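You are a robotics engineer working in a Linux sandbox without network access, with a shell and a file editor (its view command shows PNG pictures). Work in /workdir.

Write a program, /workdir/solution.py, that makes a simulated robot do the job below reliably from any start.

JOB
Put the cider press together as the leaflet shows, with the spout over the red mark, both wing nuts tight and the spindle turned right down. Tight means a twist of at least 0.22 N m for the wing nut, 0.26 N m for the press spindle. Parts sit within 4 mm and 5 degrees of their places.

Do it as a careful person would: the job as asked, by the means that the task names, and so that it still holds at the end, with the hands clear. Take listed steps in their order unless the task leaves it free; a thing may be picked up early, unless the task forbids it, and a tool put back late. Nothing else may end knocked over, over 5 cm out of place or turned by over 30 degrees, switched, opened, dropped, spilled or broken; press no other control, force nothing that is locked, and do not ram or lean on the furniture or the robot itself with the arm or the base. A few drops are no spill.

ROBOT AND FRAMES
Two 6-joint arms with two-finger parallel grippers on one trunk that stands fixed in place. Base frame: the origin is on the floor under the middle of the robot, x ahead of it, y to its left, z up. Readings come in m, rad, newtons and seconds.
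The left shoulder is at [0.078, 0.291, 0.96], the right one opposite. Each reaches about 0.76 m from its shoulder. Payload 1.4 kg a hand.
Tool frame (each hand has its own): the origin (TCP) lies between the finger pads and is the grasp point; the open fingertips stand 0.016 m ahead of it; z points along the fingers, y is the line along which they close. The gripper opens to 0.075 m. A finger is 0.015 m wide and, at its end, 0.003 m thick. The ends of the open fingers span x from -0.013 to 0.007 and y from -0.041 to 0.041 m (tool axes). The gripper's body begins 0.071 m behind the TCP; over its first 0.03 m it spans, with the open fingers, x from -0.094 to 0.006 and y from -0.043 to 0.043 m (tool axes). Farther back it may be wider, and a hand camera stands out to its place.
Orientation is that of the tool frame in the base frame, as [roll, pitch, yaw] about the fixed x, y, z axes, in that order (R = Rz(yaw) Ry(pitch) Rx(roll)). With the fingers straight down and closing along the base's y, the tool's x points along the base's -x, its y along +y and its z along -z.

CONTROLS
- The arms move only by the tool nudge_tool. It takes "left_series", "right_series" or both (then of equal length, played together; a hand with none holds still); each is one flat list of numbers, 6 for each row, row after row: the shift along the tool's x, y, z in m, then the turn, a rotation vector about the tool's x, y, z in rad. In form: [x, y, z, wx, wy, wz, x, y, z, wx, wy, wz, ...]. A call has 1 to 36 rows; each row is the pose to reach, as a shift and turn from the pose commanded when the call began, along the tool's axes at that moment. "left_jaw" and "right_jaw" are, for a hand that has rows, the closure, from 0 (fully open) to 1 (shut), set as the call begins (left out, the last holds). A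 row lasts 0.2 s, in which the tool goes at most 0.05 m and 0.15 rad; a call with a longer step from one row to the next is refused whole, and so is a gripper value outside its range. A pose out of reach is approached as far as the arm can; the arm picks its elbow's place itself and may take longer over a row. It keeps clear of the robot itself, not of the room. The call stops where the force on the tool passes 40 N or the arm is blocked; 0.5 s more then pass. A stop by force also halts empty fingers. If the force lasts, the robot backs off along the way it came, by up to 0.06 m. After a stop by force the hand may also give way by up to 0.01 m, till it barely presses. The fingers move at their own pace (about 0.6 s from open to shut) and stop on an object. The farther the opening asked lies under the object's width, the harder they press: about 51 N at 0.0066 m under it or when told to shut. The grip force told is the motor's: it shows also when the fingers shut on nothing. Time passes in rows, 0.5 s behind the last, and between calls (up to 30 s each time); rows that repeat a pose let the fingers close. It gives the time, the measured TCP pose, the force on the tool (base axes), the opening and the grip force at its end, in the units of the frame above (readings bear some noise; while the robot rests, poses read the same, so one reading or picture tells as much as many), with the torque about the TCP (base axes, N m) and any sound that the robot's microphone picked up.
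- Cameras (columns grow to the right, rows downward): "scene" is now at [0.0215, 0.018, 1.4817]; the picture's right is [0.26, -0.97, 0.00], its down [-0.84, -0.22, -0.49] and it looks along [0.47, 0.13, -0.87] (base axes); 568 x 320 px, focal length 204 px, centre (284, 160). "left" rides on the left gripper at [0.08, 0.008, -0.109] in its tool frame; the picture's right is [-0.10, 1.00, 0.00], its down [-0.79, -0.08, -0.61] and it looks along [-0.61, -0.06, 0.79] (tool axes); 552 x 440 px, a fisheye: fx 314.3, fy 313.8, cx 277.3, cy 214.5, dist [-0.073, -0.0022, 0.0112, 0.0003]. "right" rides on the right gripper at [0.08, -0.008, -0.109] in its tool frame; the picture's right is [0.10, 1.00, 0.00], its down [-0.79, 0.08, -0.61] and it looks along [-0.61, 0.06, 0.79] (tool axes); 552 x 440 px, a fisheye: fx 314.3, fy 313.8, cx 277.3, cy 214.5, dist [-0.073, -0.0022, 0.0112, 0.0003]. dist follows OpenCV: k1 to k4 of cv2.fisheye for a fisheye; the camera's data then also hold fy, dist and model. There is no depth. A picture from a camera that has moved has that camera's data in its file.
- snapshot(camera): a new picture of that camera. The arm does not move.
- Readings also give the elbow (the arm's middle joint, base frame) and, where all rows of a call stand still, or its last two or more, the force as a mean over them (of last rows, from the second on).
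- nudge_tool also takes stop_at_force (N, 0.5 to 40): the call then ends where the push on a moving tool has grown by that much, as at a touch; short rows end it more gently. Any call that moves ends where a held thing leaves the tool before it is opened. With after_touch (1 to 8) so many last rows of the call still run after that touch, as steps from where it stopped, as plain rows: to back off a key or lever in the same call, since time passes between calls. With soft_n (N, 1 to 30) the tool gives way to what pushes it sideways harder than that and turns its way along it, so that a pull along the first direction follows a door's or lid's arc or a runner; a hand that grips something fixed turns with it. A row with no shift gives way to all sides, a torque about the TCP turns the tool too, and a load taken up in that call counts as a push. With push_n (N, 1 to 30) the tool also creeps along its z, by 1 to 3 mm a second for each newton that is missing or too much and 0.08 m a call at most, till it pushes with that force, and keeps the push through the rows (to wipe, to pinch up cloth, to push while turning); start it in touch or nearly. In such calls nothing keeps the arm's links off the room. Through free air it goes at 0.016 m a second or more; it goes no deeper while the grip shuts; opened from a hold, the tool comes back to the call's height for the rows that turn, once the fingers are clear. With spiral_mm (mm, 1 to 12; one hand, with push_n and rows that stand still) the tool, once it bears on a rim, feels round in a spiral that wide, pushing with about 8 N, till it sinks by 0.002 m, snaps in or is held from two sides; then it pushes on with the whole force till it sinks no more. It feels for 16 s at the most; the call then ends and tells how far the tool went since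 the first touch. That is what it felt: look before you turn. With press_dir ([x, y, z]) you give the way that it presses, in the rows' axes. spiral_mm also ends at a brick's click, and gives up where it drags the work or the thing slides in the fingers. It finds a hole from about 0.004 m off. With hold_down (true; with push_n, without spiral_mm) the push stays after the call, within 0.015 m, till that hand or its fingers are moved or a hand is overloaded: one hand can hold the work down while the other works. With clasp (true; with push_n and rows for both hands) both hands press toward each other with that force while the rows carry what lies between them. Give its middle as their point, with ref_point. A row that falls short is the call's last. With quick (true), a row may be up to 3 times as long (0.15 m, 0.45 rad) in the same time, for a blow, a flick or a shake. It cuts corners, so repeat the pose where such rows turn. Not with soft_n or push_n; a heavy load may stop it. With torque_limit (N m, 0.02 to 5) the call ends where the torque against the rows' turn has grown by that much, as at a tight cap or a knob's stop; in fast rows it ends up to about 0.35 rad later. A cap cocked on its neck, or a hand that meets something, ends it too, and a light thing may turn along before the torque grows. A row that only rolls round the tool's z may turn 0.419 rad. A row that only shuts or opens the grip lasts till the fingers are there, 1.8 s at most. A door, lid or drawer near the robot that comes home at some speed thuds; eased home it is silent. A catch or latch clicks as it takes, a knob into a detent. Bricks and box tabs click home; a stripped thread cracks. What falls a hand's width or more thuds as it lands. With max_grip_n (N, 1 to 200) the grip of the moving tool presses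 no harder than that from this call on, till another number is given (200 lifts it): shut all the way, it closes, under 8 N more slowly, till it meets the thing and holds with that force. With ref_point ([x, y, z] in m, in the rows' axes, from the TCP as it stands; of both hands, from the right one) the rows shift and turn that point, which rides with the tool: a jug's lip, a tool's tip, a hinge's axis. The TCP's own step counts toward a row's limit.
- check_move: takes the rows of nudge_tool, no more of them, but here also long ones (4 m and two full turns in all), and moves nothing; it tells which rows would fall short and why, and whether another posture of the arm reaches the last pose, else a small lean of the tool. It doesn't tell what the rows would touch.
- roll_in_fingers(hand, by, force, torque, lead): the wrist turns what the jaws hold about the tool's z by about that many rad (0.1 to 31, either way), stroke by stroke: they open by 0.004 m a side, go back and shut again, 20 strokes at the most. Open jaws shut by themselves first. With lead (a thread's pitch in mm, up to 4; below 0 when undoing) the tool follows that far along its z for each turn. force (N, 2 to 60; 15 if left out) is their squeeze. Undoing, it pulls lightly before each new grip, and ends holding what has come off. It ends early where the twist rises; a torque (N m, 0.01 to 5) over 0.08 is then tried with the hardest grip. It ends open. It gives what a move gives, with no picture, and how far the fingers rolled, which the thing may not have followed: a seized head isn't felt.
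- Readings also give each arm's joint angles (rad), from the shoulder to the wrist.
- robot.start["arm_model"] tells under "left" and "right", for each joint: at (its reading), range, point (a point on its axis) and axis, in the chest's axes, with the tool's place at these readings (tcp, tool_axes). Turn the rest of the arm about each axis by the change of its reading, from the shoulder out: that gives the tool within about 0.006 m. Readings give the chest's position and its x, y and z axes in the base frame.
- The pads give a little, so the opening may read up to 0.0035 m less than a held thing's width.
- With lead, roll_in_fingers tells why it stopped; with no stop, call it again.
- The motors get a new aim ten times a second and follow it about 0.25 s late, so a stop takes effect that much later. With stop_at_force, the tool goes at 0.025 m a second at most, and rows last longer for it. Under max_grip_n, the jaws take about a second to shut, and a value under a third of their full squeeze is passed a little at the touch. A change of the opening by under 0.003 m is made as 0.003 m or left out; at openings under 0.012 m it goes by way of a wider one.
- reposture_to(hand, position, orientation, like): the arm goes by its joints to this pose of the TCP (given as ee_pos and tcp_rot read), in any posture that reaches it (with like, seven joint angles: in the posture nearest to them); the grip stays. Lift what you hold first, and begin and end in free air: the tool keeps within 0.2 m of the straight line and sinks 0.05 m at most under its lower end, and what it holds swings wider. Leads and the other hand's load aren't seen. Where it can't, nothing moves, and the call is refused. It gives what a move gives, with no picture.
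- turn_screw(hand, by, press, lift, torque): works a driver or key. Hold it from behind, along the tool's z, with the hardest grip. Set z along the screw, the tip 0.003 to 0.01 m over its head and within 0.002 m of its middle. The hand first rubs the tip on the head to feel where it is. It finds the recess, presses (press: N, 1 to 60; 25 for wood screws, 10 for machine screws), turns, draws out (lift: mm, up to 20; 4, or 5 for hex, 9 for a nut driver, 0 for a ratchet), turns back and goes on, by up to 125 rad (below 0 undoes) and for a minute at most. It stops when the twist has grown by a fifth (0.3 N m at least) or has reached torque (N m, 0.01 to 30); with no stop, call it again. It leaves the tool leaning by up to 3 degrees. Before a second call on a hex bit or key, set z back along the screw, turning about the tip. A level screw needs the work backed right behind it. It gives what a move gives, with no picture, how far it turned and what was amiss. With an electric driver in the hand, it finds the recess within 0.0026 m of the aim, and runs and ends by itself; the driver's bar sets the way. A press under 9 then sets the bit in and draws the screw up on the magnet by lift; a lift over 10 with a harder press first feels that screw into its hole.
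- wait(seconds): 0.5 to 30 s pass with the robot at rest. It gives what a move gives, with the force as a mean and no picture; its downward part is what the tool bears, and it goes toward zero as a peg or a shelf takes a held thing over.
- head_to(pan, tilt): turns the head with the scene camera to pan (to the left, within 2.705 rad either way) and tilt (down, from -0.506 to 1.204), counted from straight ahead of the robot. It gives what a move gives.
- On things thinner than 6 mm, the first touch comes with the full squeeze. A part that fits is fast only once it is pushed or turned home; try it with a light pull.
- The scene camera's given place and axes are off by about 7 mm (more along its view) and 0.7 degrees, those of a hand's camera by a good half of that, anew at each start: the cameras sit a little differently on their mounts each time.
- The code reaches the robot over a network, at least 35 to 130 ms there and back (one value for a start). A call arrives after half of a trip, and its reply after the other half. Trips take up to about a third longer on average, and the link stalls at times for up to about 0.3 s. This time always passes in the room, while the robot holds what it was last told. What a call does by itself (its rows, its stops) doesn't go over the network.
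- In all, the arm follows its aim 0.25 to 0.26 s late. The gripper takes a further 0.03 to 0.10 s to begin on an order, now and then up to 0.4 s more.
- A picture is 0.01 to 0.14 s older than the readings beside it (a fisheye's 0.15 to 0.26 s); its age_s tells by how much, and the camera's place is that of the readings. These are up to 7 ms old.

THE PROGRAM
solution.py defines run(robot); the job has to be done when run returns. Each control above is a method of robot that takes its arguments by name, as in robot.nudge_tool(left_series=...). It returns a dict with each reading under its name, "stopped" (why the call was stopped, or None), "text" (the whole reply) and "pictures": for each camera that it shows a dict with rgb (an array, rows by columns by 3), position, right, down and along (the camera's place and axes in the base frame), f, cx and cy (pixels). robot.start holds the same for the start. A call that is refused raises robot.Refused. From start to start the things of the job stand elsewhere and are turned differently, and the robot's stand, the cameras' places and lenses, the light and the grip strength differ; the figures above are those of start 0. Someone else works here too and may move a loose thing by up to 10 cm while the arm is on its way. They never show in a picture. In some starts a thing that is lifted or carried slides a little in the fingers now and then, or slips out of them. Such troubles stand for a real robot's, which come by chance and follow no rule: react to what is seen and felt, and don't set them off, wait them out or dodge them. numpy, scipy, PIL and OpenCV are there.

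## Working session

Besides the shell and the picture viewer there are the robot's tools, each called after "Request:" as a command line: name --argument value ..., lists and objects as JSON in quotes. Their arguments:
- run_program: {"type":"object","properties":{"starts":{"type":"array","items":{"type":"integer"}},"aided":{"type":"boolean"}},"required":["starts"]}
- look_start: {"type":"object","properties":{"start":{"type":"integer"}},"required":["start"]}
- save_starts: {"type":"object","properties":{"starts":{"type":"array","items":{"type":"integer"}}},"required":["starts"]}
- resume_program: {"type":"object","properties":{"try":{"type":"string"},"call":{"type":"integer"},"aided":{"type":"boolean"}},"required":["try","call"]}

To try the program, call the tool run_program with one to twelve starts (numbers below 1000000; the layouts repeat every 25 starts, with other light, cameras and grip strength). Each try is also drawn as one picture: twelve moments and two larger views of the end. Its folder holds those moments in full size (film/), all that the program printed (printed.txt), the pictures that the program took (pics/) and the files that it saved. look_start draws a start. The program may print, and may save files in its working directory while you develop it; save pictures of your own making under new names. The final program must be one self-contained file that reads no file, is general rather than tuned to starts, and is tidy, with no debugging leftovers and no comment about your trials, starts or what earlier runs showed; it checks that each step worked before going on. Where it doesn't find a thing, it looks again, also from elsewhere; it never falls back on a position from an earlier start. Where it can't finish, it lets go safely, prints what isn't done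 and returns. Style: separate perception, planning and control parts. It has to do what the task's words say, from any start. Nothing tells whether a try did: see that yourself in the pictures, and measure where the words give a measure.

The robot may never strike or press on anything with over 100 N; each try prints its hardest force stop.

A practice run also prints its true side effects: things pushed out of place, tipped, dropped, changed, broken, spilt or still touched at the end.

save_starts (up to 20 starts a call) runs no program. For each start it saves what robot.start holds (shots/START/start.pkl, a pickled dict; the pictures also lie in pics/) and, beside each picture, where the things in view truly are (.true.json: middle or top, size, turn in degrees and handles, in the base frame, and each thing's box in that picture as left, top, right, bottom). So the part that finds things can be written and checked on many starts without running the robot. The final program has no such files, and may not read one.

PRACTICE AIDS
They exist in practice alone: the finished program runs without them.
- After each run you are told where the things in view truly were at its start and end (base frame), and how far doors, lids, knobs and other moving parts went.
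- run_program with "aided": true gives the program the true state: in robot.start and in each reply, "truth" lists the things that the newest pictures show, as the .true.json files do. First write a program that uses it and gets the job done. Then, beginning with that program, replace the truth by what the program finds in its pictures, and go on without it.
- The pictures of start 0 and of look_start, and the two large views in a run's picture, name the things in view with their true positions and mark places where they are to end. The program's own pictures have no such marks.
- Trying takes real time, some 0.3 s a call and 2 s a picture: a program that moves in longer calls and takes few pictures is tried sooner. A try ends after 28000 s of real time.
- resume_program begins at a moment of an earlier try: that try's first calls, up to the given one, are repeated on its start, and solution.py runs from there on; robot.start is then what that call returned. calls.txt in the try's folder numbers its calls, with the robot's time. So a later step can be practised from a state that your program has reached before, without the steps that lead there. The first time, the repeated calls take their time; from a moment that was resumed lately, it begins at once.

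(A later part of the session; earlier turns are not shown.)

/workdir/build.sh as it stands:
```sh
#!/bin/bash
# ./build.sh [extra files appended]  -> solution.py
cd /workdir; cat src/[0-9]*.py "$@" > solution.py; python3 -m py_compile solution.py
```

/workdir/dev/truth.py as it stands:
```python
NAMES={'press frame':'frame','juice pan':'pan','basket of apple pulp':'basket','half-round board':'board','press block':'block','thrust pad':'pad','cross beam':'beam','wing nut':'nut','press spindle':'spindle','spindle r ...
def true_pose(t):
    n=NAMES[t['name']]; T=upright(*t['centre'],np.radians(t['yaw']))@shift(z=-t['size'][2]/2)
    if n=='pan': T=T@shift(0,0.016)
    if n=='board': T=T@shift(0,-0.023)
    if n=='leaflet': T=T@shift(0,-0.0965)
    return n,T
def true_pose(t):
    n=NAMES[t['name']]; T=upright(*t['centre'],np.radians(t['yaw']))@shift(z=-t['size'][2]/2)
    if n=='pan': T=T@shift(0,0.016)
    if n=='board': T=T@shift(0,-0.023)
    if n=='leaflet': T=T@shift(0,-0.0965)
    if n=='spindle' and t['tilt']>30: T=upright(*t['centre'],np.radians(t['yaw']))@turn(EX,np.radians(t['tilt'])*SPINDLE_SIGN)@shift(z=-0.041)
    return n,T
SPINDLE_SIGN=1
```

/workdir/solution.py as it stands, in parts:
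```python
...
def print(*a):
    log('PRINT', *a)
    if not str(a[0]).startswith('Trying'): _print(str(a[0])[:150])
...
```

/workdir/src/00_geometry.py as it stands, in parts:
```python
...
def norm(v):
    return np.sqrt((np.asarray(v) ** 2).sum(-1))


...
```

```bash
cd /workdir && ./build.sh && wc -l solution.py && awk 'length>120' solution.py | wc -l && diff -r src old/src_049 && echo same; ls runs | tail -12
```

```text
2559 solution.py
0
same
048_start34
048_start40
049_start161
049_start207
049_start219
049_start221
049_start268
049_start269
049_start292
049_start297
049_start298
049_start305
```

```bash
cd /workdir && cat dev/e.sh; for d in runs/049_*; do echo "== $d"; grep "PRINT\|!!" $d/log.txt | cut -c1-200 | head -20; done
```

```text
#!/bin/bash
# e.sh run : events with call numbers
awk '/^#[0-9]+/{n=substr($1,2)+0} /PRINT|!!/{print n, $0}' /workdir/runs/$1/log.txt | cut -c1-90
== runs/049_start161
!! haul: the spindle isn't where it should be
PRINT Trying again: the spindle isn't where it should be.
!! haul: the spindle calls for another grasp
PRINT Trying again: the spindle calls for another grasp.
PRINT Trying again: the pad doesn't go in as it is held.
PRINT The press is put together, and both nuts and the spindle are tight.
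== runs/049_start207
PRINT Trying again: the basket isn't where it should be.
PRINT Trying again: the pad slipped out of the fingers.
!! haul: the spindle isn't where it should be
PRINT Trying again: the spindle isn't where it should be.
!! haul: the fingers didn't get the spindle
PRINT Trying again: the fingers didn't get the spindle.
PRINT The press is put together, and both nuts and the spindle are tight.
== runs/049_start219
PRINT Trying again: the pad isn't where it should be.
!! haul: the spindle isn't where it should be
PRINT Trying again: the spindle isn't where it should be.
PRINT Trying again: the spindle slipped out of the fingers.
PRINT The press is put together, and both nuts and the spindle are tight.
== runs/049_start221
PRINT Trying again: the pan slipped out of the fingers.
PRINT The press is put together, and both nuts and the spindle are tight.
== runs/049_start268
!! line_up: the left hand met something
PRINT Trying again: the left hand met something.
!! line_up: the hand has no room at the seat, as the block now sits in it
PRINT Trying again: the hand has no room at the seat, as the block now sits in it.
PRINT The press is put together, and both nuts and the spindle are tight.
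== runs/049_start269
PRINT Trying again: the nut isn't where it should be.
!! haul: the spindle isn't where it should be
PRINT Trying again: the spindle isn't where it should be.
PRINT The press is put together, and both nuts and the spindle are tight.
== runs/049_start292
PRINT Trying again: the block slipped out of the fingers.
PRINT Trying again: the nut slipped out of the fingers.
PRINT The press is put together, and both nuts and the spindle are tight.
== runs/049_start297
PRINT Trying again: the pan isn't where it should be.
PRINT Trying again: the board isn't where it should be.
PRINT Trying again: the beam slipped out of the fingers.
PRINT Trying again: the beam slipped out of the fingers.
PRINT The press is put together, and both nuts and the spindle are tight.
== runs/049_start298
PRINT Trying again: the pan slipped out of the fingers.
!! haul: the basket isn't where it should be
PRINT Trying again: the basket isn't where it should be.
PRINT The press is put together, and both nuts and the spindle are tight.
== runs/049_start305
PRINT The press is put together, and both nuts and the spindle are tight.
```

```bash
cd /workdir && grep -n "hooks\|pickle\|open(\|log.txt\|truth" solution.py; python -c "import ast,sys; ast.parse(open('solution.py').read()); print('ok')"; cp -r src old/src_050; cp solution.py old/solution_050.py; df -h /workdir | tail -1; free -m
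```

```text
1746:        hooks, beyond = tip @ turn(EX, x) @ turn(EY, np.pi + y) @ turn(EZ, roll) @ shift(z=-0.016), 0
1748:            lack = 0.003 - hand_room(body.shape, inv(body.pose) @ hooks, 0.0)
1749:            hooks, beyond = pose(p=np.outer(lack, axis)) @ hooks, beyond + lack
1753:        stations = np.vstack([way, shift(z=LIFT) @ way[[0, -1]]]) @ hooks[:, None]
1756:        return Haul(side, Grasp(inv(body.pose) @ hooks[index], 0.001, 0.0, 0.0), way) if least < np.inf else None
ok
/dev/vda        252G   15G   67G  18% /
               total        used        free      shared  buff/cache   available
Mem:            3984         458        2837          13         985        3526
Swap:              0           0           0
```

Request:
run_program --starts '[296,299,301,311,312,313,315,316,317,318]'

```text
start 296: the program ran to its end; ended at 1821 s after 910 calls; force stops 0; side effects: none; picture: runs/050_start296/film.png
truly, at the start (base frame, m): press frame middle [0.461, 0.074, 0.844], turned -91.0 degrees; juice pan middle [0.411, 0.329, 0.752], turned -84.0 degrees; basket of apple pulp middle [0.655, 0.267, 0.785], turned -54.0 degrees; half-round board middle [0.427, -0.296, 0.756], turned -134.0 degrees; half-round board middle [0.581, -0.238, 0.756], turned -25.0 degrees; press block middle [0.56, -0.386, 0.751], turned -97.0 degrees; thrust pad middle [0.332, -0.106, 0.751], turned 51.0 degrees; cross beam middle [0.531, -0.137, 0.749], turned 6.0 degrees; wing nut middle [0.323, -0.317, 0.75], turned -24.0 degrees; wing nut middle [0.502, -0.316, 0.75], turned 89.0 degrees; press spindle middle [0.62, 0.094, 0.751], turned 146.0 degrees; spindle rest middle [0.6, 0.012, 0.757], turned -95.0 degrees
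truly, at the end (base frame, m): press frame middle [0.461, 0.074, 0.844], turned -91.0 degrees; juice pan middle [0.446, 0.074, 0.778], turned -90.0 degrees; basket of apple pulp middle [0.46, 0.075, 0.815], turned -80.0 degrees; half-round board middle [0.484, 0.075, 0.858], turned -92.0 degrees; half-round board middle [0.436, 0.075, 0.858], turned 87.0 degrees; press block middle [0.459, 0.073, 0.885], turned -89.0 degrees; thrust pad middle [0.46, 0.073, 0.901], turned 135.0 degrees; cross beam middle [0.461, 0.074, 0.931], turned 89.0 degrees; wing nut middle [0.462, 0.176, 0.95], turned -171.0 degrees; wing nut middle [0.459, -0.028, 0.95], turned 95.0 degrees; press spindle middle [0.461, 0.074, 0.954], turned -61.0 degrees
Trying again: the pan doesn't go in as it is held.
Trying again: the pad isn't where it should be.
The press is put together, and both nuts and the spindle are tight.

start 299: the program ran to its end; ended at 1382 s after 657 calls; force stops 0; side effects: none; picture: runs/050_start299/film.png
truly, at the start (base frame, m): press frame middle [0.339, 0.25, 0.844], turned -87.0 degrees; juice pan middle [0.3, 0.579, 0.752], turned -34.0 degrees; basket of apple pulp middle [0.581, 0.438, 0.785], turned -103.0 degrees; half-round board middle [0.249, -0.18, 0.756], turned -39.0 degrees; half-round board middle [0.5, -0.14, 0.756], turned 65.0 degrees; press block middle [0.556, -0.025, 0.751], turned -12.0 degrees; thrust pad middle [0.215, -0.064, 0.751], turned 6.0 degrees; cross beam middle [0.411, 0.072, 0.749], turned -3.0 degrees; wing nut middle [0.213, 0.063, 0.75], turned 148.0 degrees; wing nut middle [0.263, -0.006, 0.75], turned 4.0 degrees; press spindle middle [0.528, 0.285, 0.751], turned 124.0 degrees; spindle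 rest middle [0.508, 0.165, 0.757], turned -90.0 degrees
truly, at the end (base frame, m): press frame middle [0.339, 0.25, 0.844], turned -87.0 degrees; juice pan middle [0.325, 0.249, 0.778], turned -87.0 degrees; basket of apple pulp middle [0.339, 0.25, 0.815], turned -144.0 degrees; half-round board middle [0.364, 0.251, 0.858], turned -88.0 degrees; half-round board middle [0.315, 0.248, 0.858], turned 92.0 degrees; press block middle [0.338, 0.25, 0.885], turned 94.0 degrees; thrust pad middle [0.34, 0.249, 0.901], turned 17.0 degrees; cross beam middle [0.339, 0.25, 0.931], turned -88.0 degrees; wing nut middle [0.334, 0.352, 0.95], turned 121.0 degrees; wing nut middle [0.344, 0.148, 0.95], turned -27.0 degrees; press spindle middle [0.339, 0.25, 0.954], turned -39.0 degrees
The press is put together, and both nuts and the spindle are tight.

start 301: the program ran to its end; ended at 1773 s after 838 calls; force stops 0; side effects: none; picture: runs/050_start301/film.png
truly, at the start (base frame, m): press frame middle [0.4, 0.233, 0.844], turned -88.0 degrees; juice pan middle [0.351, 0.551, 0.752], turned 26.0 degrees; basket of apple pulp middle [0.593, 0.341, 0.785], turned 11.0 degrees; half-round board middle [0.243, 0.014, 0.756], turned -16.0 degrees; half-round board middle [0.28, -0.145, 0.756], turned -128.0 degrees; press block middle [0.43, -0.074, 0.751], turned -56.0 degrees; thrust pad middle [0.459, -0.157, 0.751], turned 153.0 degrees; cross beam middle [0.44, 0.012, 0.749], turned 3.0 degrees; wing nut middle [0.283, -0.292, 0.75], turned -16.0 degrees; wing nut middle [0.521, -0.135, 0.75], turned -60.0 degrees; press spindle middle [0.639, -0.005, 0.752], turned -119.0 degrees; spindle rest middle [0.558, 0.115, 0.757], turned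 -90.0 degrees
truly, at the end (base frame, m): press frame middle [0.4, 0.233, 0.844], turned -88.0 degrees; juice pan middle [0.384, 0.231, 0.778], turned -88.0 degrees; basket of apple pulp middle [0.4, 0.234, 0.815], turned -48.0 degrees; half-round board middle [0.376, 0.232, 0.858], turned 91.0 degrees; half-round board middle [0.424, 0.236, 0.858], turned -88.0 degrees; press block middle [0.398, 0.233, 0.885], turned 92.0 degrees; thrust pad middle [0.398, 0.234, 0.901], turned 158.0 degrees; cross beam middle [0.4, 0.232, 0.931], turned -88.0 degrees; wing nut middle [0.396, 0.335, 0.95], turned 27.0 degrees; wing nut middle [0.404, 0.131, 0.95], turned -28.0 degrees; press spindle middle [0.4, 0.232, 0.954], turned -170.0 degrees
Trying again: the board slipped out of the fingers.
Trying again: the board isn't where it should be.
The press is put together, and both nuts and the spindle are tight.

start 311: the program ran to its end; ended at 1963 s after 1010 calls; force stops 0; side effects: none; picture: runs/050_start311/film.png
truly, at the start (base frame, m): press frame middle [0.49, 0.092, 0.844], turned -93.0 degrees; juice pan middle [0.373, 0.41, 0.752], turned -19.0 degrees; basket of apple pulp middle [0.57, 0.326, 0.785], turned 12.0 degrees; half-round board middle [0.518, -0.335, 0.756], turned -172.0 degrees; half-round board middle [0.334, -0.079, 0.756], turned -67.0 degrees; press block middle [0.335, 0.033, 0.751], turned 99.0 degrees; thrust pad middle [0.346, -0.282, 0.751], turned 94.0 degrees; cross beam middle [0.526, -0.106, 0.749], turned 169.0 degrees; wing nut middle [0.507, -0.256, 0.75], turned 44.0 degrees; wing nut middle [0.67, -0.324, 0.75], turned -42.0 degrees; press spindle middle [0.685, 0.095, 0.751], turned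 96.0 degrees; spindle rest middle [0.676, 0.038, 0.757], turned -94.0 degrees
truly, at the end (base frame, m): press frame middle [0.49, 0.092, 0.844], turned -93.0 degrees; juice pan middle [0.475, 0.092, 0.778], turned -93.0 degrees; basket of apple pulp middle [0.489, 0.093, 0.815], turned -36.0 degrees; half-round board middle [0.465, 0.093, 0.858], turned 87.0 degrees; half-round board middle [0.514, 0.092, 0.858], turned -94.0 degrees; press block middle [0.49, 0.093, 0.885], turned 89.0 degrees; thrust pad middle [0.49, 0.093, 0.901], turned 93.0 degrees; cross beam middle [0.491, 0.092, 0.931], turned 87.0 degrees; wing nut middle [0.485, -0.01, 0.95], turned 131.0 degrees; wing nut middle [0.496, 0.194, 0.95], turned -93.0 degrees; press spindle middle [0.491, 0.092, 0.954], turned -47.0 degrees
Trying again: the spindle calls for another grasp.
Trying again: the spindle isn't where it should be.
Trying again: the pad doesn't go in as it is held.
Trying again: the spindle calls for another grasp.
The press is put together, and both nuts and the spindle are tight.

start 312: the program ran to its end; ended at 2060 s after 1011 calls; force stops 0; side effects: none; picture: runs/050_start312/film.png
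truly, at the start (base frame, m): press frame middle [0.455, 0.145, 0.844], turned -90.0 degrees; juice pan middle [0.362, 0.465, 0.752], turned -147.0 degrees; basket of apple pulp middle [0.604, 0.373, 0.785], turned 161.0 degrees; half-round board middle [0.273, -0.06, 0.756], turned 133.0 degrees; half-round board middle [0.305, 0.079, 0.756], turned 0.0 degrees; press block middle [0.331, -0.213, 0.751], turned -85.0 degrees; thrust pad middle [0.444, -0.086, 0.751], turned 138.0 degrees; cross beam middle [0.485, -0.033, 0.749], turned 0.0 degrees; wing nut middle [0.395, -0.283, 0.75], turned -20.0 degrees; wing nut middle [0.51, -0.097, 0.75], turned -6.0 degrees; press spindle middle [0.637, -0.128, 0.751], turned -147.0 degrees; spindle rest middle [0.608, 0.065, 0.757], turned -90.0 degrees
truly, at the end (base frame, m): press frame middle [0.455, 0.145, 0.844], turned -90.0 degrees; juice pan middle [0.442, 0.145, 0.778], turned -91.0 degrees; basket of apple pulp middle [0.455, 0.145, 0.815], turned 107.0 degrees; half-round board middle [0.43, 0.144, 0.858], turned 90.0 degrees; half-round board middle [0.48, 0.145, 0.858], turned -91.0 degrees; press block middle [0.456, 0.145, 0.885], turned -88.0 degrees; thrust pad middle [0.456, 0.146, 0.901], turned 37.0 degrees; cross beam middle [0.456, 0.145, 0.931], turned -90.0 degrees; wing nut middle [0.455, 0.247, 0.95], turned 90.0 degrees; wing nut middle [0.455, 0.043, 0.95], turned -18.0 degrees; press spindle middle [0.456, 0.145, 0.954], turned -69.0 degrees
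Trying again: the left hand met something.
Trying again: the left hand met something.
Trying again: the pan isn't where it should be.
Trying again: the hand has no room at the seat, as the pan now sits in it.
Trying again: the pad slipped out of the fingers.
Trying again: the pad isn't where it should be.
Trying again: the spindle slipped out of the fingers.
The press is put together, and both nuts and the spindle are tight.

start 313: the program ran to its end; ended at 1581 s after 761 calls; force stops 0; side effects: none; picture: runs/050_start313/film.png
truly, at the start (base frame, m): press frame middle [0.307, 0.105, 0.844], turned 3.0 degrees; juice pan middle [0.277, 0.397, 0.752], turned 78.0 degrees; basket of apple pulp middle [0.66, 0.355, 0.785], turned 2.0 degrees; half-round board middle [0.251, -0.206, 0.756], turned 138.0 degrees; half-round board middle [0.363, -0.149, 0.756], turned 87.0 degrees; press block middle [0.21, -0.094, 0.751], turned 163.0 degrees; thrust pad middle [0.526, -0.192, 0.751], turned 175.0 degrees; cross beam middle [0.385, -0.033, 0.749], turned 0.0 degrees; wing nut middle [0.309, -0.309, 0.75], turned -100.0 degrees; wing nut middle [0.405, -0.293, 0.75], turned -20.0 degrees; press spindle middle [0.461, -0.116, 0.751], turned -108.0 degrees; spindle rest middle [0.508, 0.065, 0.757], turned -90.0 degrees; leaflet middle [0.675, -0.125, 0.873], turned -86.0 degrees
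truly, at the end (base frame, m): press frame middle [0.307, 0.105, 0.844], turned 3.0 degrees; juice pan middle [0.308, 0.089, 0.778], turned 2.0 degrees; basket of apple pulp middle [0.306, 0.106, 0.815], turned 26.0 degrees; half-round board middle [0.305, 0.13, 0.858], turned 1.0 degrees; half-round board middle [0.308, 0.082, 0.858], turned -178.0 degrees; press block middle [0.306, 0.106, 0.885], turned -177.0 degrees; thrust pad middle [0.306, 0.105, 0.901], turned 178.0 degrees; cross beam middle [0.306, 0.106, 0.931], turned 3.0 degrees; wing nut middle [0.205, 0.101, 0.95], turned -119.0 degrees; wing nut middle [0.409, 0.11, 0.95], turned -62.0 degrees; press spindle middle [0.306, 0.106, 0.954], turned 29.0 degrees
Trying again: the basket slipped out of the fingers.
Trying again: the board isn't where it should be.
Trying again: a pose is out of the right arm's reach.
The press is put together, and both nuts and the spindle are tight.

start 315: the program ran to its end; ended at 1989 s after 1030 calls; force stops 0; side effects: none; picture: runs/050_start315/film.png
truly, at the start (base frame, m): press frame middle [0.465, 0.189, 0.844], turned -92.0 degrees; juice pan middle [0.359, 0.472, 0.752], turned 77.0 degrees; basket of apple pulp middle [0.556, 0.434, 0.785], turned -7.0 degrees; half-round board middle [0.324, -0.085, 0.756], turned 129.0 degrees; half-round board middle [0.449, -0.076, 0.756], turned -142.0 degrees; press block middle [0.554, -0.205, 0.751], turned -93.0 degrees; thrust pad middle [0.557, -0.095, 0.751], turned -169.0 degrees; cross beam middle [0.485, 0.017, 0.749], turned 0.0 degrees; wing nut middle [0.401, -0.228, 0.75], turned -25.0 degrees; wing nut middle [0.47, -0.211, 0.75], turned -113.0 degrees; press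 spindle middle [0.65, 0.274, 0.751], turned 56.0 degrees
truly, at the end (base frame, m): press frame middle [0.465, 0.188, 0.844], turned -92.0 degrees; juice pan middle [0.451, 0.189, 0.778], turned -92.0 degrees; basket of apple pulp middle [0.466, 0.188, 0.815], turned 13.0 degrees; half-round board middle [0.441, 0.188, 0.858], turned 88.0 degrees; half-round board middle [0.49, 0.188, 0.858], turned -93.0 degrees; press block middle [0.463, 0.189, 0.885], turned -91.0 degrees; thrust pad middle [0.463, 0.189, 0.901], turned -169.0 degrees; cross beam middle [0.466, 0.189, 0.931], turned -92.0 degrees; wing nut middle [0.461, 0.087, 0.95], turned -2.0 degrees; wing nut middle [0.469, 0.29, 0.95], turned -15.0 degrees; press spindle middle [0.466, 0.189, 0.954], turned -69.0 degrees
Trying again: the left hand met something.
Trying again: the board isn't where it should be.
Trying again: the pad slipped out of the fingers.
The press is put together, and both nuts and the spindle are tight.

start 316: the program ran to its end; ended at 1835 s after 913 calls; force stops 0; side effects: none; picture: runs/050_start316/film.png
truly, at the start (base frame, m): press frame middle [0.455, 0.198, 0.844], turned -88.0 degrees; juice pan middle [0.431, 0.478, 0.752], turned -133.0 degrees; basket of apple pulp middle [0.7, 0.354, 0.785], turned 6.0 degrees; half-round board middle [0.321, -0.131, 0.756], turned 22.0 degrees; half-round board middle [0.35, -0.025, 0.756], turned 130.0 degrees; press block middle [0.442, -0.054, 0.751], turned -2.0 degrees; thrust pad middle [0.317, -0.201, 0.751], turned -95.0 degrees; cross beam middle [0.602, -0.116, 0.749], turned 74.0 degrees; wing nut middle [0.313, -0.311, 0.75], turned 38.0 degrees; wing nut middle [0.486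, -0.197, 0.75], turned -72.0 degrees; press spindle middle [0.568, -0.003, 0.751], turned -103.0 degrees; spindle rest middle [0.608, 0.115, 0.757], turned -90.0 degrees
truly, at the end (base frame, m): press frame middle [0.455, 0.198, 0.844], turned -88.0 degrees; juice pan middle [0.439, 0.198, 0.778], turned -88.0 degrees; basket of apple pulp middle [0.455, 0.198, 0.815], turned 9.0 degrees; half-round board middle [0.431, 0.196, 0.858], turned 92.0 degrees; half-round board middle [0.478, 0.201, 0.858], turned -89.0 degrees; press block middle [0.454, 0.198, 0.885], turned -89.0 degrees; thrust pad middle [0.455, 0.198, 0.901], turned -94.0 degrees; cross beam middle [0.455, 0.199, 0.931], turned 92.0 degrees; wing nut middle [0.452, 0.3, 0.95], turned 106.0 degrees; wing nut middle [0.458, 0.096, 0.95], turned -50.0 degrees; press spindle middle [0.455, 0.199, 0.954], turned -33.0 degrees
Trying again: the board slipped out of the fingers.
Trying again: the block slipped out of the fingers.
Trying again: the beam isn't where it should be.
The press is put together, and both nuts and the spindle are tight.

start 317: the program ran to its end; ended at 1880 s after 980 calls; force stops 0; side effects: none; picture: runs/050_start317/film.png
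truly, at the start (base frame, m): press frame middle [0.47, 0.136, 0.844], turned -91.0 degrees; juice pan middle [0.441, 0.454, 0.752], turned -139.0 degrees; basket of apple pulp middle [0.731, 0.381, 0.785], turned -85.0 degrees; half-round board middle [0.302, 0.08, 0.756], turned 83.0 degrees; half-round board middle [0.32, -0.118, 0.756], turned -178.0 degrees; press block middle [0.635, -0.207, 0.751], turned -63.0 degrees; thrust pad middle [0.608, -0.129, 0.751], turned 23.0 degrees; cross beam middle [0.485, -0.033, 0.749], turned 0.0 degrees; wing nut middle [0.522, -0.275, 0.75], turned 178.0 degrees; wing nut middle [0.343, -0.205, 0.75], turned -42.0 degrees; press spindle middle [0.445, -0.11, 0.751], turned 176.0 degrees; spindle rest middle [0.608, 0.065, 0.757], turned -90.0 degrees
truly, at the end (base frame, m): press frame middle [0.47, 0.136, 0.844], turned -91.0 degrees; juice pan middle [0.453, 0.137, 0.778], turned -91.0 degrees; basket of apple pulp middle [0.468, 0.136, 0.815], turned -101.0 degrees; half-round board middle [0.492, 0.137, 0.858], turned -91.0 degrees; half-round board middle [0.445, 0.136, 0.858], turned 88.0 degrees; press block middle [0.468, 0.135, 0.885], turned -90.0 degrees; thrust pad middle [0.468, 0.135, 0.901], turned 45.0 degrees; cross beam middle [0.469, 0.136, 0.931], turned -91.0 degrees; wing nut middle [0.468, 0.034, 0.95], turned 149.0 degrees; wing nut middle [0.472, 0.238, 0.95], turned 103.0 degrees; press spindle middle [0.469, 0.136, 0.954], turned -35.0 degrees
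Trying again: the nut isn't where it should be.
The press is put together, and both nuts and the spindle are tight.

start 318: the program ran to its end; ended at 1715 s after 852 calls; force stops 0; side effects: none; picture: runs/050_start318/film.png
truly, at the start (base frame, m): press frame middle [0.467, 0.029, 0.844], turned -90.0 degrees; juice pan middle [0.393, 0.326, 0.752], turned -157.0 degrees; basket of apple pulp middle [0.617, 0.292, 0.785], turned -36.0 degrees; half-round board middle [0.311, -0.084, 0.756], turned -98.0 degrees; half-round board middle [0.533, -0.383, 0.756], turned 165.0 degrees; press block middle [0.631, -0.302, 0.751], turned 6.0 degrees; thrust pad middle [0.491, -0.259, 0.751], turned -68.0 degrees; cross beam middle [0.497, -0.16, 0.749], turned -4.0 degrees; wing nut middle [0.343, -0.355, 0.75], turned 144.0 degrees; wing nut middle [0.436, -0.223, 0.75], turned 58.0 degrees; press spindle middle [0.625, 0.062, 0.751], turned 142.0 degrees; spindle rest middle [0.608, -0.035, 0.757], turned -90.0 degrees
truly, at the end (base frame, m): press frame middle [0.467, 0.028, 0.844], turned -90.0 degrees; juice pan middle [0.451, 0.028, 0.778], turned -91.0 degrees; basket of apple pulp middle [0.466, 0.028, 0.815], turned -46.0 degrees; half-round board middle [0.49, 0.028, 0.858], turned -91.0 degrees; half-round board middle [0.442, 0.028, 0.858], turned 89.0 degrees; press block middle [0.466, 0.029, 0.885], turned 92.0 degrees; thrust pad middle [0.467, 0.029, 0.901], turned -70.0 degrees; cross beam middle [0.467, 0.029, 0.931], turned 90.0 degrees; wing nut middle [0.467, -0.074, 0.95], turned 164.0 degrees; wing nut middle [0.467, 0.13, 0.95], turned 85.0 degrees; press spindle middle [0.467, 0.029, 0.954], turned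 -76.0 degrees
The press is put together, and both nuts and the spindle are tight.
```

```bash
cd /workdir && ls runs/050_start296; cat > /tmp/chk.py <<'E'
import numpy as np
D={
296:[(.461,.074,-91),(.446,.074,-90),(.46,.075),(.484,.075,-92),(.436,.075,87),(.459,.073,-89),(.46,.073),(.461,.074,89)],
299:[(.339,.25,-87),(.325,.249,-87),(.339,.25),(.364,.251,-88),(.315,.248,92),(.338,.25,94),(.34,.249),(.339,.25,-88)],
301:[(.4,.233,-88),(.384,.231,-88),(.4,.234),(.376,.232,91),(.424,.236,-88),(.398,.233,92),(.398,.234),(.4,.232,-88)],
311:[(.49,.092,-93),(.475,.092,-93),(.489,.093),(.465,.093,87),(.514,.092,-94),(.49,.093,89),(.49,.093),(.491,.092,87)],
312:[(.455,.145,-90),(.442,.145,-91),(.455,.145),(.43,.144,90),(.48,.145,-91),(.456,.145,-88),(.456,.146),(.456,.145,-90)],
313:[(.307,.105,3),(.308,.089,2),(.306,.106),(.305,.13,1),(.308,.082,-178),(.306,.106,-177),(.306,.105),(.306,.106,3)],
315:[(.465,.188,-92),(.451,.189,-92),(.466,.188),(.441,.188,88),(.49,.188,-93),(.463,.189,-91),(.463,.189),(.466,.189,-92)],
316:[(.455,.198,-88),(.439,.198,-88),(.455,.198),(.431,.196,92),(.478,.201,-89),(.454,.198,-89),(.455,.198),(.455,.199,92)],
317:[(.47,.136,-91),(.453,.137,-91),(.468,.136),(.492,.137,-91),(.445,.136,88),(.468,.135,-90),(.468,.135),(.469,.136,-91)],
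318:[(.467,.028,-90),(.451,.028,-91),(.466,.028),(.49,.028,-91),(.442,.028,89),(.466,.029,92),(.467,.029),(.467,.029,90)]}
names="pan basket board board block pad beam".split()
for s,r in D.items():
    f=np.array(r[0][:2]); fy=r[0][2]; out=[]
    for n,p in zip(names,r[1:]):
        c=np.array(p[:2]); a=0
        if len(p)>2:
            a=(p[2]-fy+90)%180-90 if n!="pan" else (p[2]-fy+180)%360-180
            t=np.radians(p[2]-a); ey=np.array([-np.sin(t),np.cos(t)])
            if n=="pan": c=c+0.016*ey
            if n=="board": c=c-0.0234*ey
        out.append(f"{n} {1000*np.linalg.norm(c-f):.1f}/{a:+d}")
    print(s," ".join(out))
E
python /tmp/chk.py; grep -h "slipped" runs/050_*/printed.txt | sort | uniq -c; grep -l "slipped" runs/050_*/printed.txt; grep -c "met something" runs/050_*/printed.txt
```

```text
calls.txt
film
film.png
pics
printed.txt
solution.py
296 pan 1.0/+1 basket 1.4/+0 board 1.5/-1 board 1.7/-2 block 2.2/+2 pad 1.4/+0 beam 0.0/+0
299 pan 2.0/+0 basket 0.0/+0 board 1.6/-1 board 1.0/-1 block 1.0/+1 pad 1.4/+0 beam 0.0/-1
301 pan 1.4/+0 basket 1.0/+0 board 0.6/-1 board 2.3/+0 block 2.0/+0 pad 2.2/+0 beam 1.0/+0
311 pan 1.3/+0 basket 1.4/+0 board 1.6/+0 board 1.4/-1 block 1.0/+2 pad 1.0/+0 beam 1.0/+0
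312 pan 3.0/-1 basket 0.0/+0 board 1.9/+0 board 1.6/-1 block 1.0/+2 pad 1.4/+0 beam 1.0/+0
313 pan 0.2/-1 basket 1.4/+0 board 1.8/-2 board 0.4/-1 block 1.4/+0 pad 1.0/+0 beam 1.4/+0
315 pan 2.0/+0 basket 1.0/+0 board 1.0/+0 board 1.8/-1 block 2.2/+1 pad 2.2/+0 beam 1.4/+0
316 pan 0.6/+0 basket 0.0/+0 board 1.3/+0 board 2.2/-1 block 1.0/-1 pad 0.0/+0 beam 1.0/+0
317 pan 1.2/+0 basket 2.0/+0 board 2.0/+0 board 1.7/-1 block 2.2/+1 pad 2.2/+0 beam 1.0/+0
318 pan 0.0/-1 basket 1.0/+0 board 0.4/-1 board 1.6/-1 block 1.4/+2 pad 1.0/+0 beam 1.0/+0
      1 Trying again: the basket slipped out of the fingers.
      1 Trying again: the block slipped out of the fingers.
      2 Trying again: the board slipped out of the fingers.
      2 Trying again: the pad slipped out of the fingers.
      1 Trying again: the spindle slipped out of the fingers.
runs/050_start301/printed.txt
runs/050_start312/printed.txt
runs/050_start313/printed.txt
runs/050_start315/printed.txt
runs/050_start316/printed.txt
runs/050_start296/printed.txt:0
runs/050_start299/printed.txt:0
runs/050_start301/printed.txt:0
runs/050_start311/printed.txt:0
runs/050_start312/printed.txt:2
runs/050_start313/printed.txt:0
runs/050_start315/printed.txt:1
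runs/050_start316/printed.txt:0
runs/050_start317/printed.txt:0
runs/050_start318/printed.txt:0
```

View /workdir/runs/050_start312/film.png

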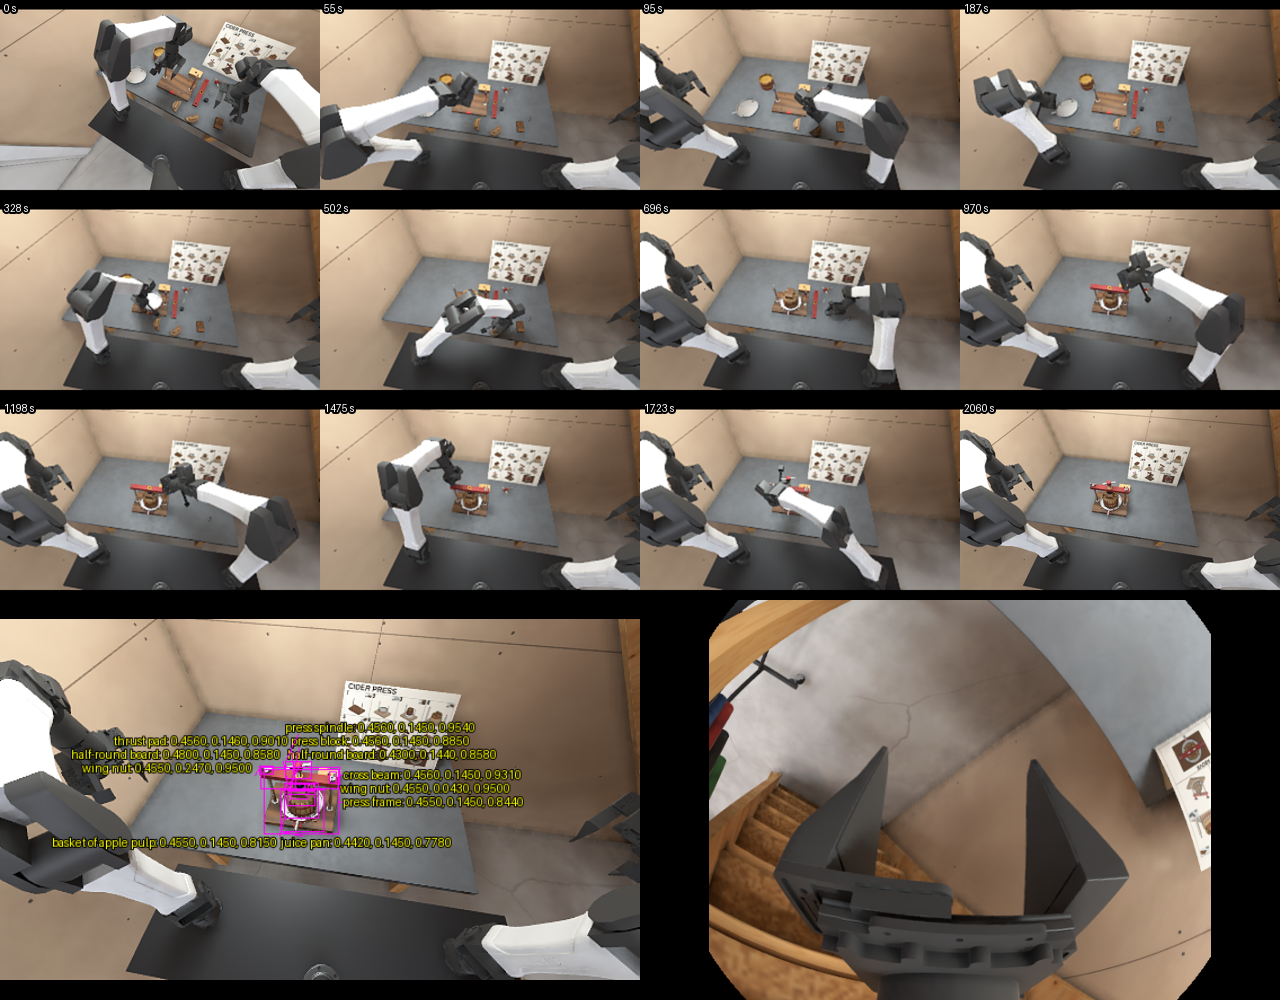

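```bash
cd /workdir && cmp solution.py runs/050_start296/solution.py && echo "same file"; tail -12 runs/050_start296/calls.txt | cut -c1-260; grep -ci "thud" runs/050_*/calls.txt; grep -ci "crack" runs/050_*/calls.txt; grep -n "#" solution.py | cut -c1-140 | head -70; grep -niE "trial|start [0-9]|run [0-9]|earlier run|debug|todo" solution.py
```

```text
same file
899 1796.6 s nudge_tool
900 1798.0 s nudge_tool
901 1799.7 s nudge_tool
902 1799.8 s snapshot
903 1801.9 s nudge_tool
904 1803.0 s nudge_tool
905 1804.0 s nudge_tool
906 1805.0 s nudge_tool
907 1813.2 s nudge_tool
908 1814.9 s nudge_tool
909 1816.3 s nudge_tool
910 1821.3 s nudge_tool
runs/050_start296/calls.txt:0
runs/050_start299/calls.txt:0
runs/050_start301/calls.txt:0
runs/050_start311/calls.txt:0
runs/050_start312/calls.txt:0
runs/050_start313/calls.txt:0
runs/050_start315/calls.txt:0
runs/050_start316/calls.txt:0
runs/050_start317/calls.txt:0
runs/050_start318/calls.txt:0
runs/050_start296/calls.txt:0
runs/050_start299/calls.txt:0
runs/050_start301/calls.txt:0
runs/050_start311/calls.txt:0
runs/050_start312/calls.txt:0
runs/050_start313/calls.txt:0
runs/050_start315/calls.txt:0
runs/050_start316/calls.txt:0
runs/050_start317/calls.txt:0
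runs/050_start318/calls.txt:0
30:        self.lost, self.tries = lost, tries     # a grave trouble counts as several tries
33:# ======================================================================== geometry
34:# Poses are 4 x 4 matrices; all helpers also take stacks of them.
130:        self.samples = np.zeros((0, 4, 3))      # point, tangent and the normals of the two faces
132:        self.telltale = None                    # the middle of a small feature without which a fit may be false
133:        self.halo = -0.0002                     # how far beyond its solids it may hide other things
241:# ======================================================================== models
242:# Each part has its origin in the middle of its underside, with z up.
394:ORDER = ("pan", "basket", "board", "block", "pad", "beam", "nut", "spindle")      # as in the leaflet
397:# The height over the table at which a part is laid into the press.
401:# The colour that a thing shows at some of its points.
416:# The share of its edges that a picture shows of a part that is clearly there.
420:# How a part may come to lie on the table, other than upright: turned by so many degrees about its x or its y.
424:# From up to so many degrees a part falls back into a lie from which it can be fitted.
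468:# Where a part can be pinched: the point, the line along which the fingers close, the width, and a penalty.
469:# A LOOSE pinch doesn't hold the part true enough to fit it, and a WEAK one only serves to drag it.
490:# How a screw is turned: the pitch, the height over the table at which it is home, and the pinches across its axis,
491:# each with the fingers' yaw, the height of their lowest corner, how far above that they bear, and the width.
499:EYE = (0.08, 0, -0.109)     # about where the camera sits, in the tool's axes
549:    LEVERS = np.array([0.55, 0.55, 0.4, 0.28, 0.2, 0.14])       # about how far the hand moves for each joint's turn
552:    # joint offsets, joint sag per N m, place of the base, place of the tool, and the slack in the joints
631:# ======================================================================== perception
633:WORKPLACE = np.array([(0.14, -0.45), (0.9, 0.66)])      # the corners of the area in which things are looked for
762:        self.telltale = near if len(near) > 24 else None        # the samples on the telltale, if that is in view
887:        self.pose, self.hand, self.width = None, None, None     # the width is the one between the fingers
888:        self.support = None         # how well the last picture bore the pose out; None if it didn't show the thing
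889:        self.fitted = kind == "frame"   # whether it is part of the press by now
890:        self.sure, self.misses = False, 0   # whether it has been found from two places, and how often that failed
891:        self.lies = usual_lies_of(kind)     # the lies in which it is looked for
1178:        self.press = {}         # once the frame has been lost: the last poses of it and of the parts in it
1211:                slack = 0.02 * ((body.kind, other.kind) == ("spindle", "rest"))     # the spindle may stand in the rest
1233:        by_mark = body.kind == "frame" and not self.press       # later on, the pan may hide the mark
1283:# ======================================================================== planning
1285:Grasp = namedtuple("Grasp", "pose width opening cost")      # the pose is the tool's, in the part's axes
1287:Haul = namedtuple("Haul", "side grasp way")                 # the way is a series of motions from where the part lies
1288:HOVER = 0.015                                               # how far above its way in a carried part arrives
1289:LIFT = 0.03                                                 # how far a part is raised before it is carried
1290:HOP = 0.048                                                 # how far a hauled part is raised to pass over others
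1291:GOOD = 3.0                                                  # a move that costs less is taken at once
1292:STEP = 10 * DEG                                             # strokes are planned in such steps
1293:LEANS = np.r_[-65:-10:5, -10:10:2.5, 10:36:5] * DEG          # how the hand may lean at a screw
1294:CLEAR = 0.02                                                # how far the fingers rise to get clear of a screw
1295:BACK = 0.04                                                 # how far the hand comes and goes along its fingers
1296:CREEP = 2.2 * DEG                                           # the block is laid so far clockwise, as it creeps back
1297:HIGH = 1.06                                                 # at this height the hand is above everything
1298:VERGE = 0.06                                                # parts are best laid this far from the table's edge
1299:YARD = (0.24, -0.3), (0.6, 0.5)                             # the corners of the area in which parts are laid aside
1300:WALL = 0.675                                                # the room is known to be free up to this y
1429:        self.shunned = []       # tool poses at which a step went wrong
1444:    # ---- room
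1524:    # ---- views
1553:    # ---- grasps and moves
1671:            index = self.best_place(body, grasp, shift(z=0.004) @ spots, LIFT)      # the fingertips may graze the table
1676:    # ---- hauls: short ways in a loose grasp, for things that lie badly
1732:                later = np.arange(-2, 3)[:, None]       # turns that further hauls could add
1758:    # ---- screws
1787:    BERTHS = 0.016, 0.01, 0.006     # the room that a way keeps, once it is away from its ends
1886:# ======================================================================== control
1896:        self.field = Picture(robot.start["pictures"][side])     # later marks what the camera sees past the open fingers
2024:# ======================================================================== the job
2026:NEAR_HANDS = np.array([(0.43, -0.03), (0.3, 0.48)])             # middle and half axes of the area searched first
2027:WAY_IN = dict(board=(0.0095, 0.006), spindle=(0.006, 0.001))    # how far a part is tried in, and has to go in
2029:# Before a part's turn: the earlier parts that are straightened, if they lie farther than this from their seats.
2037:    SNUG, TIGHT = 0.17, 0.4         # the twists, in N m, at which quick and slow strokes end
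2043:        self.busy, self.grasp, self.source = "left", None, None     # the source is where the held part lay
2044:        self.mended = []        # the parts that have needed straightening during this step, once for each time
2046:    # ---- getting about and looking
2101:    # ---- finding the things
2164:    # ---- taking and placing
2385:            body.sure &= body.fallen == was_fallen      # once it is righted, it is looked at afresh
1027:        trials = arm.faults + 1e-6 * np.eye(len(arm.faults) + 1, len(arm.faults), -1)
1028:        poses = arm.true_chain(self.joints[name], trials)[-1] @ self.mounts[name]
1861:            trials = path + bend[:, None] * pushes
1862:            bent = trials[:, np.flatnonzero(bend)]
1865:            path = trials[cost.argmin()]
```

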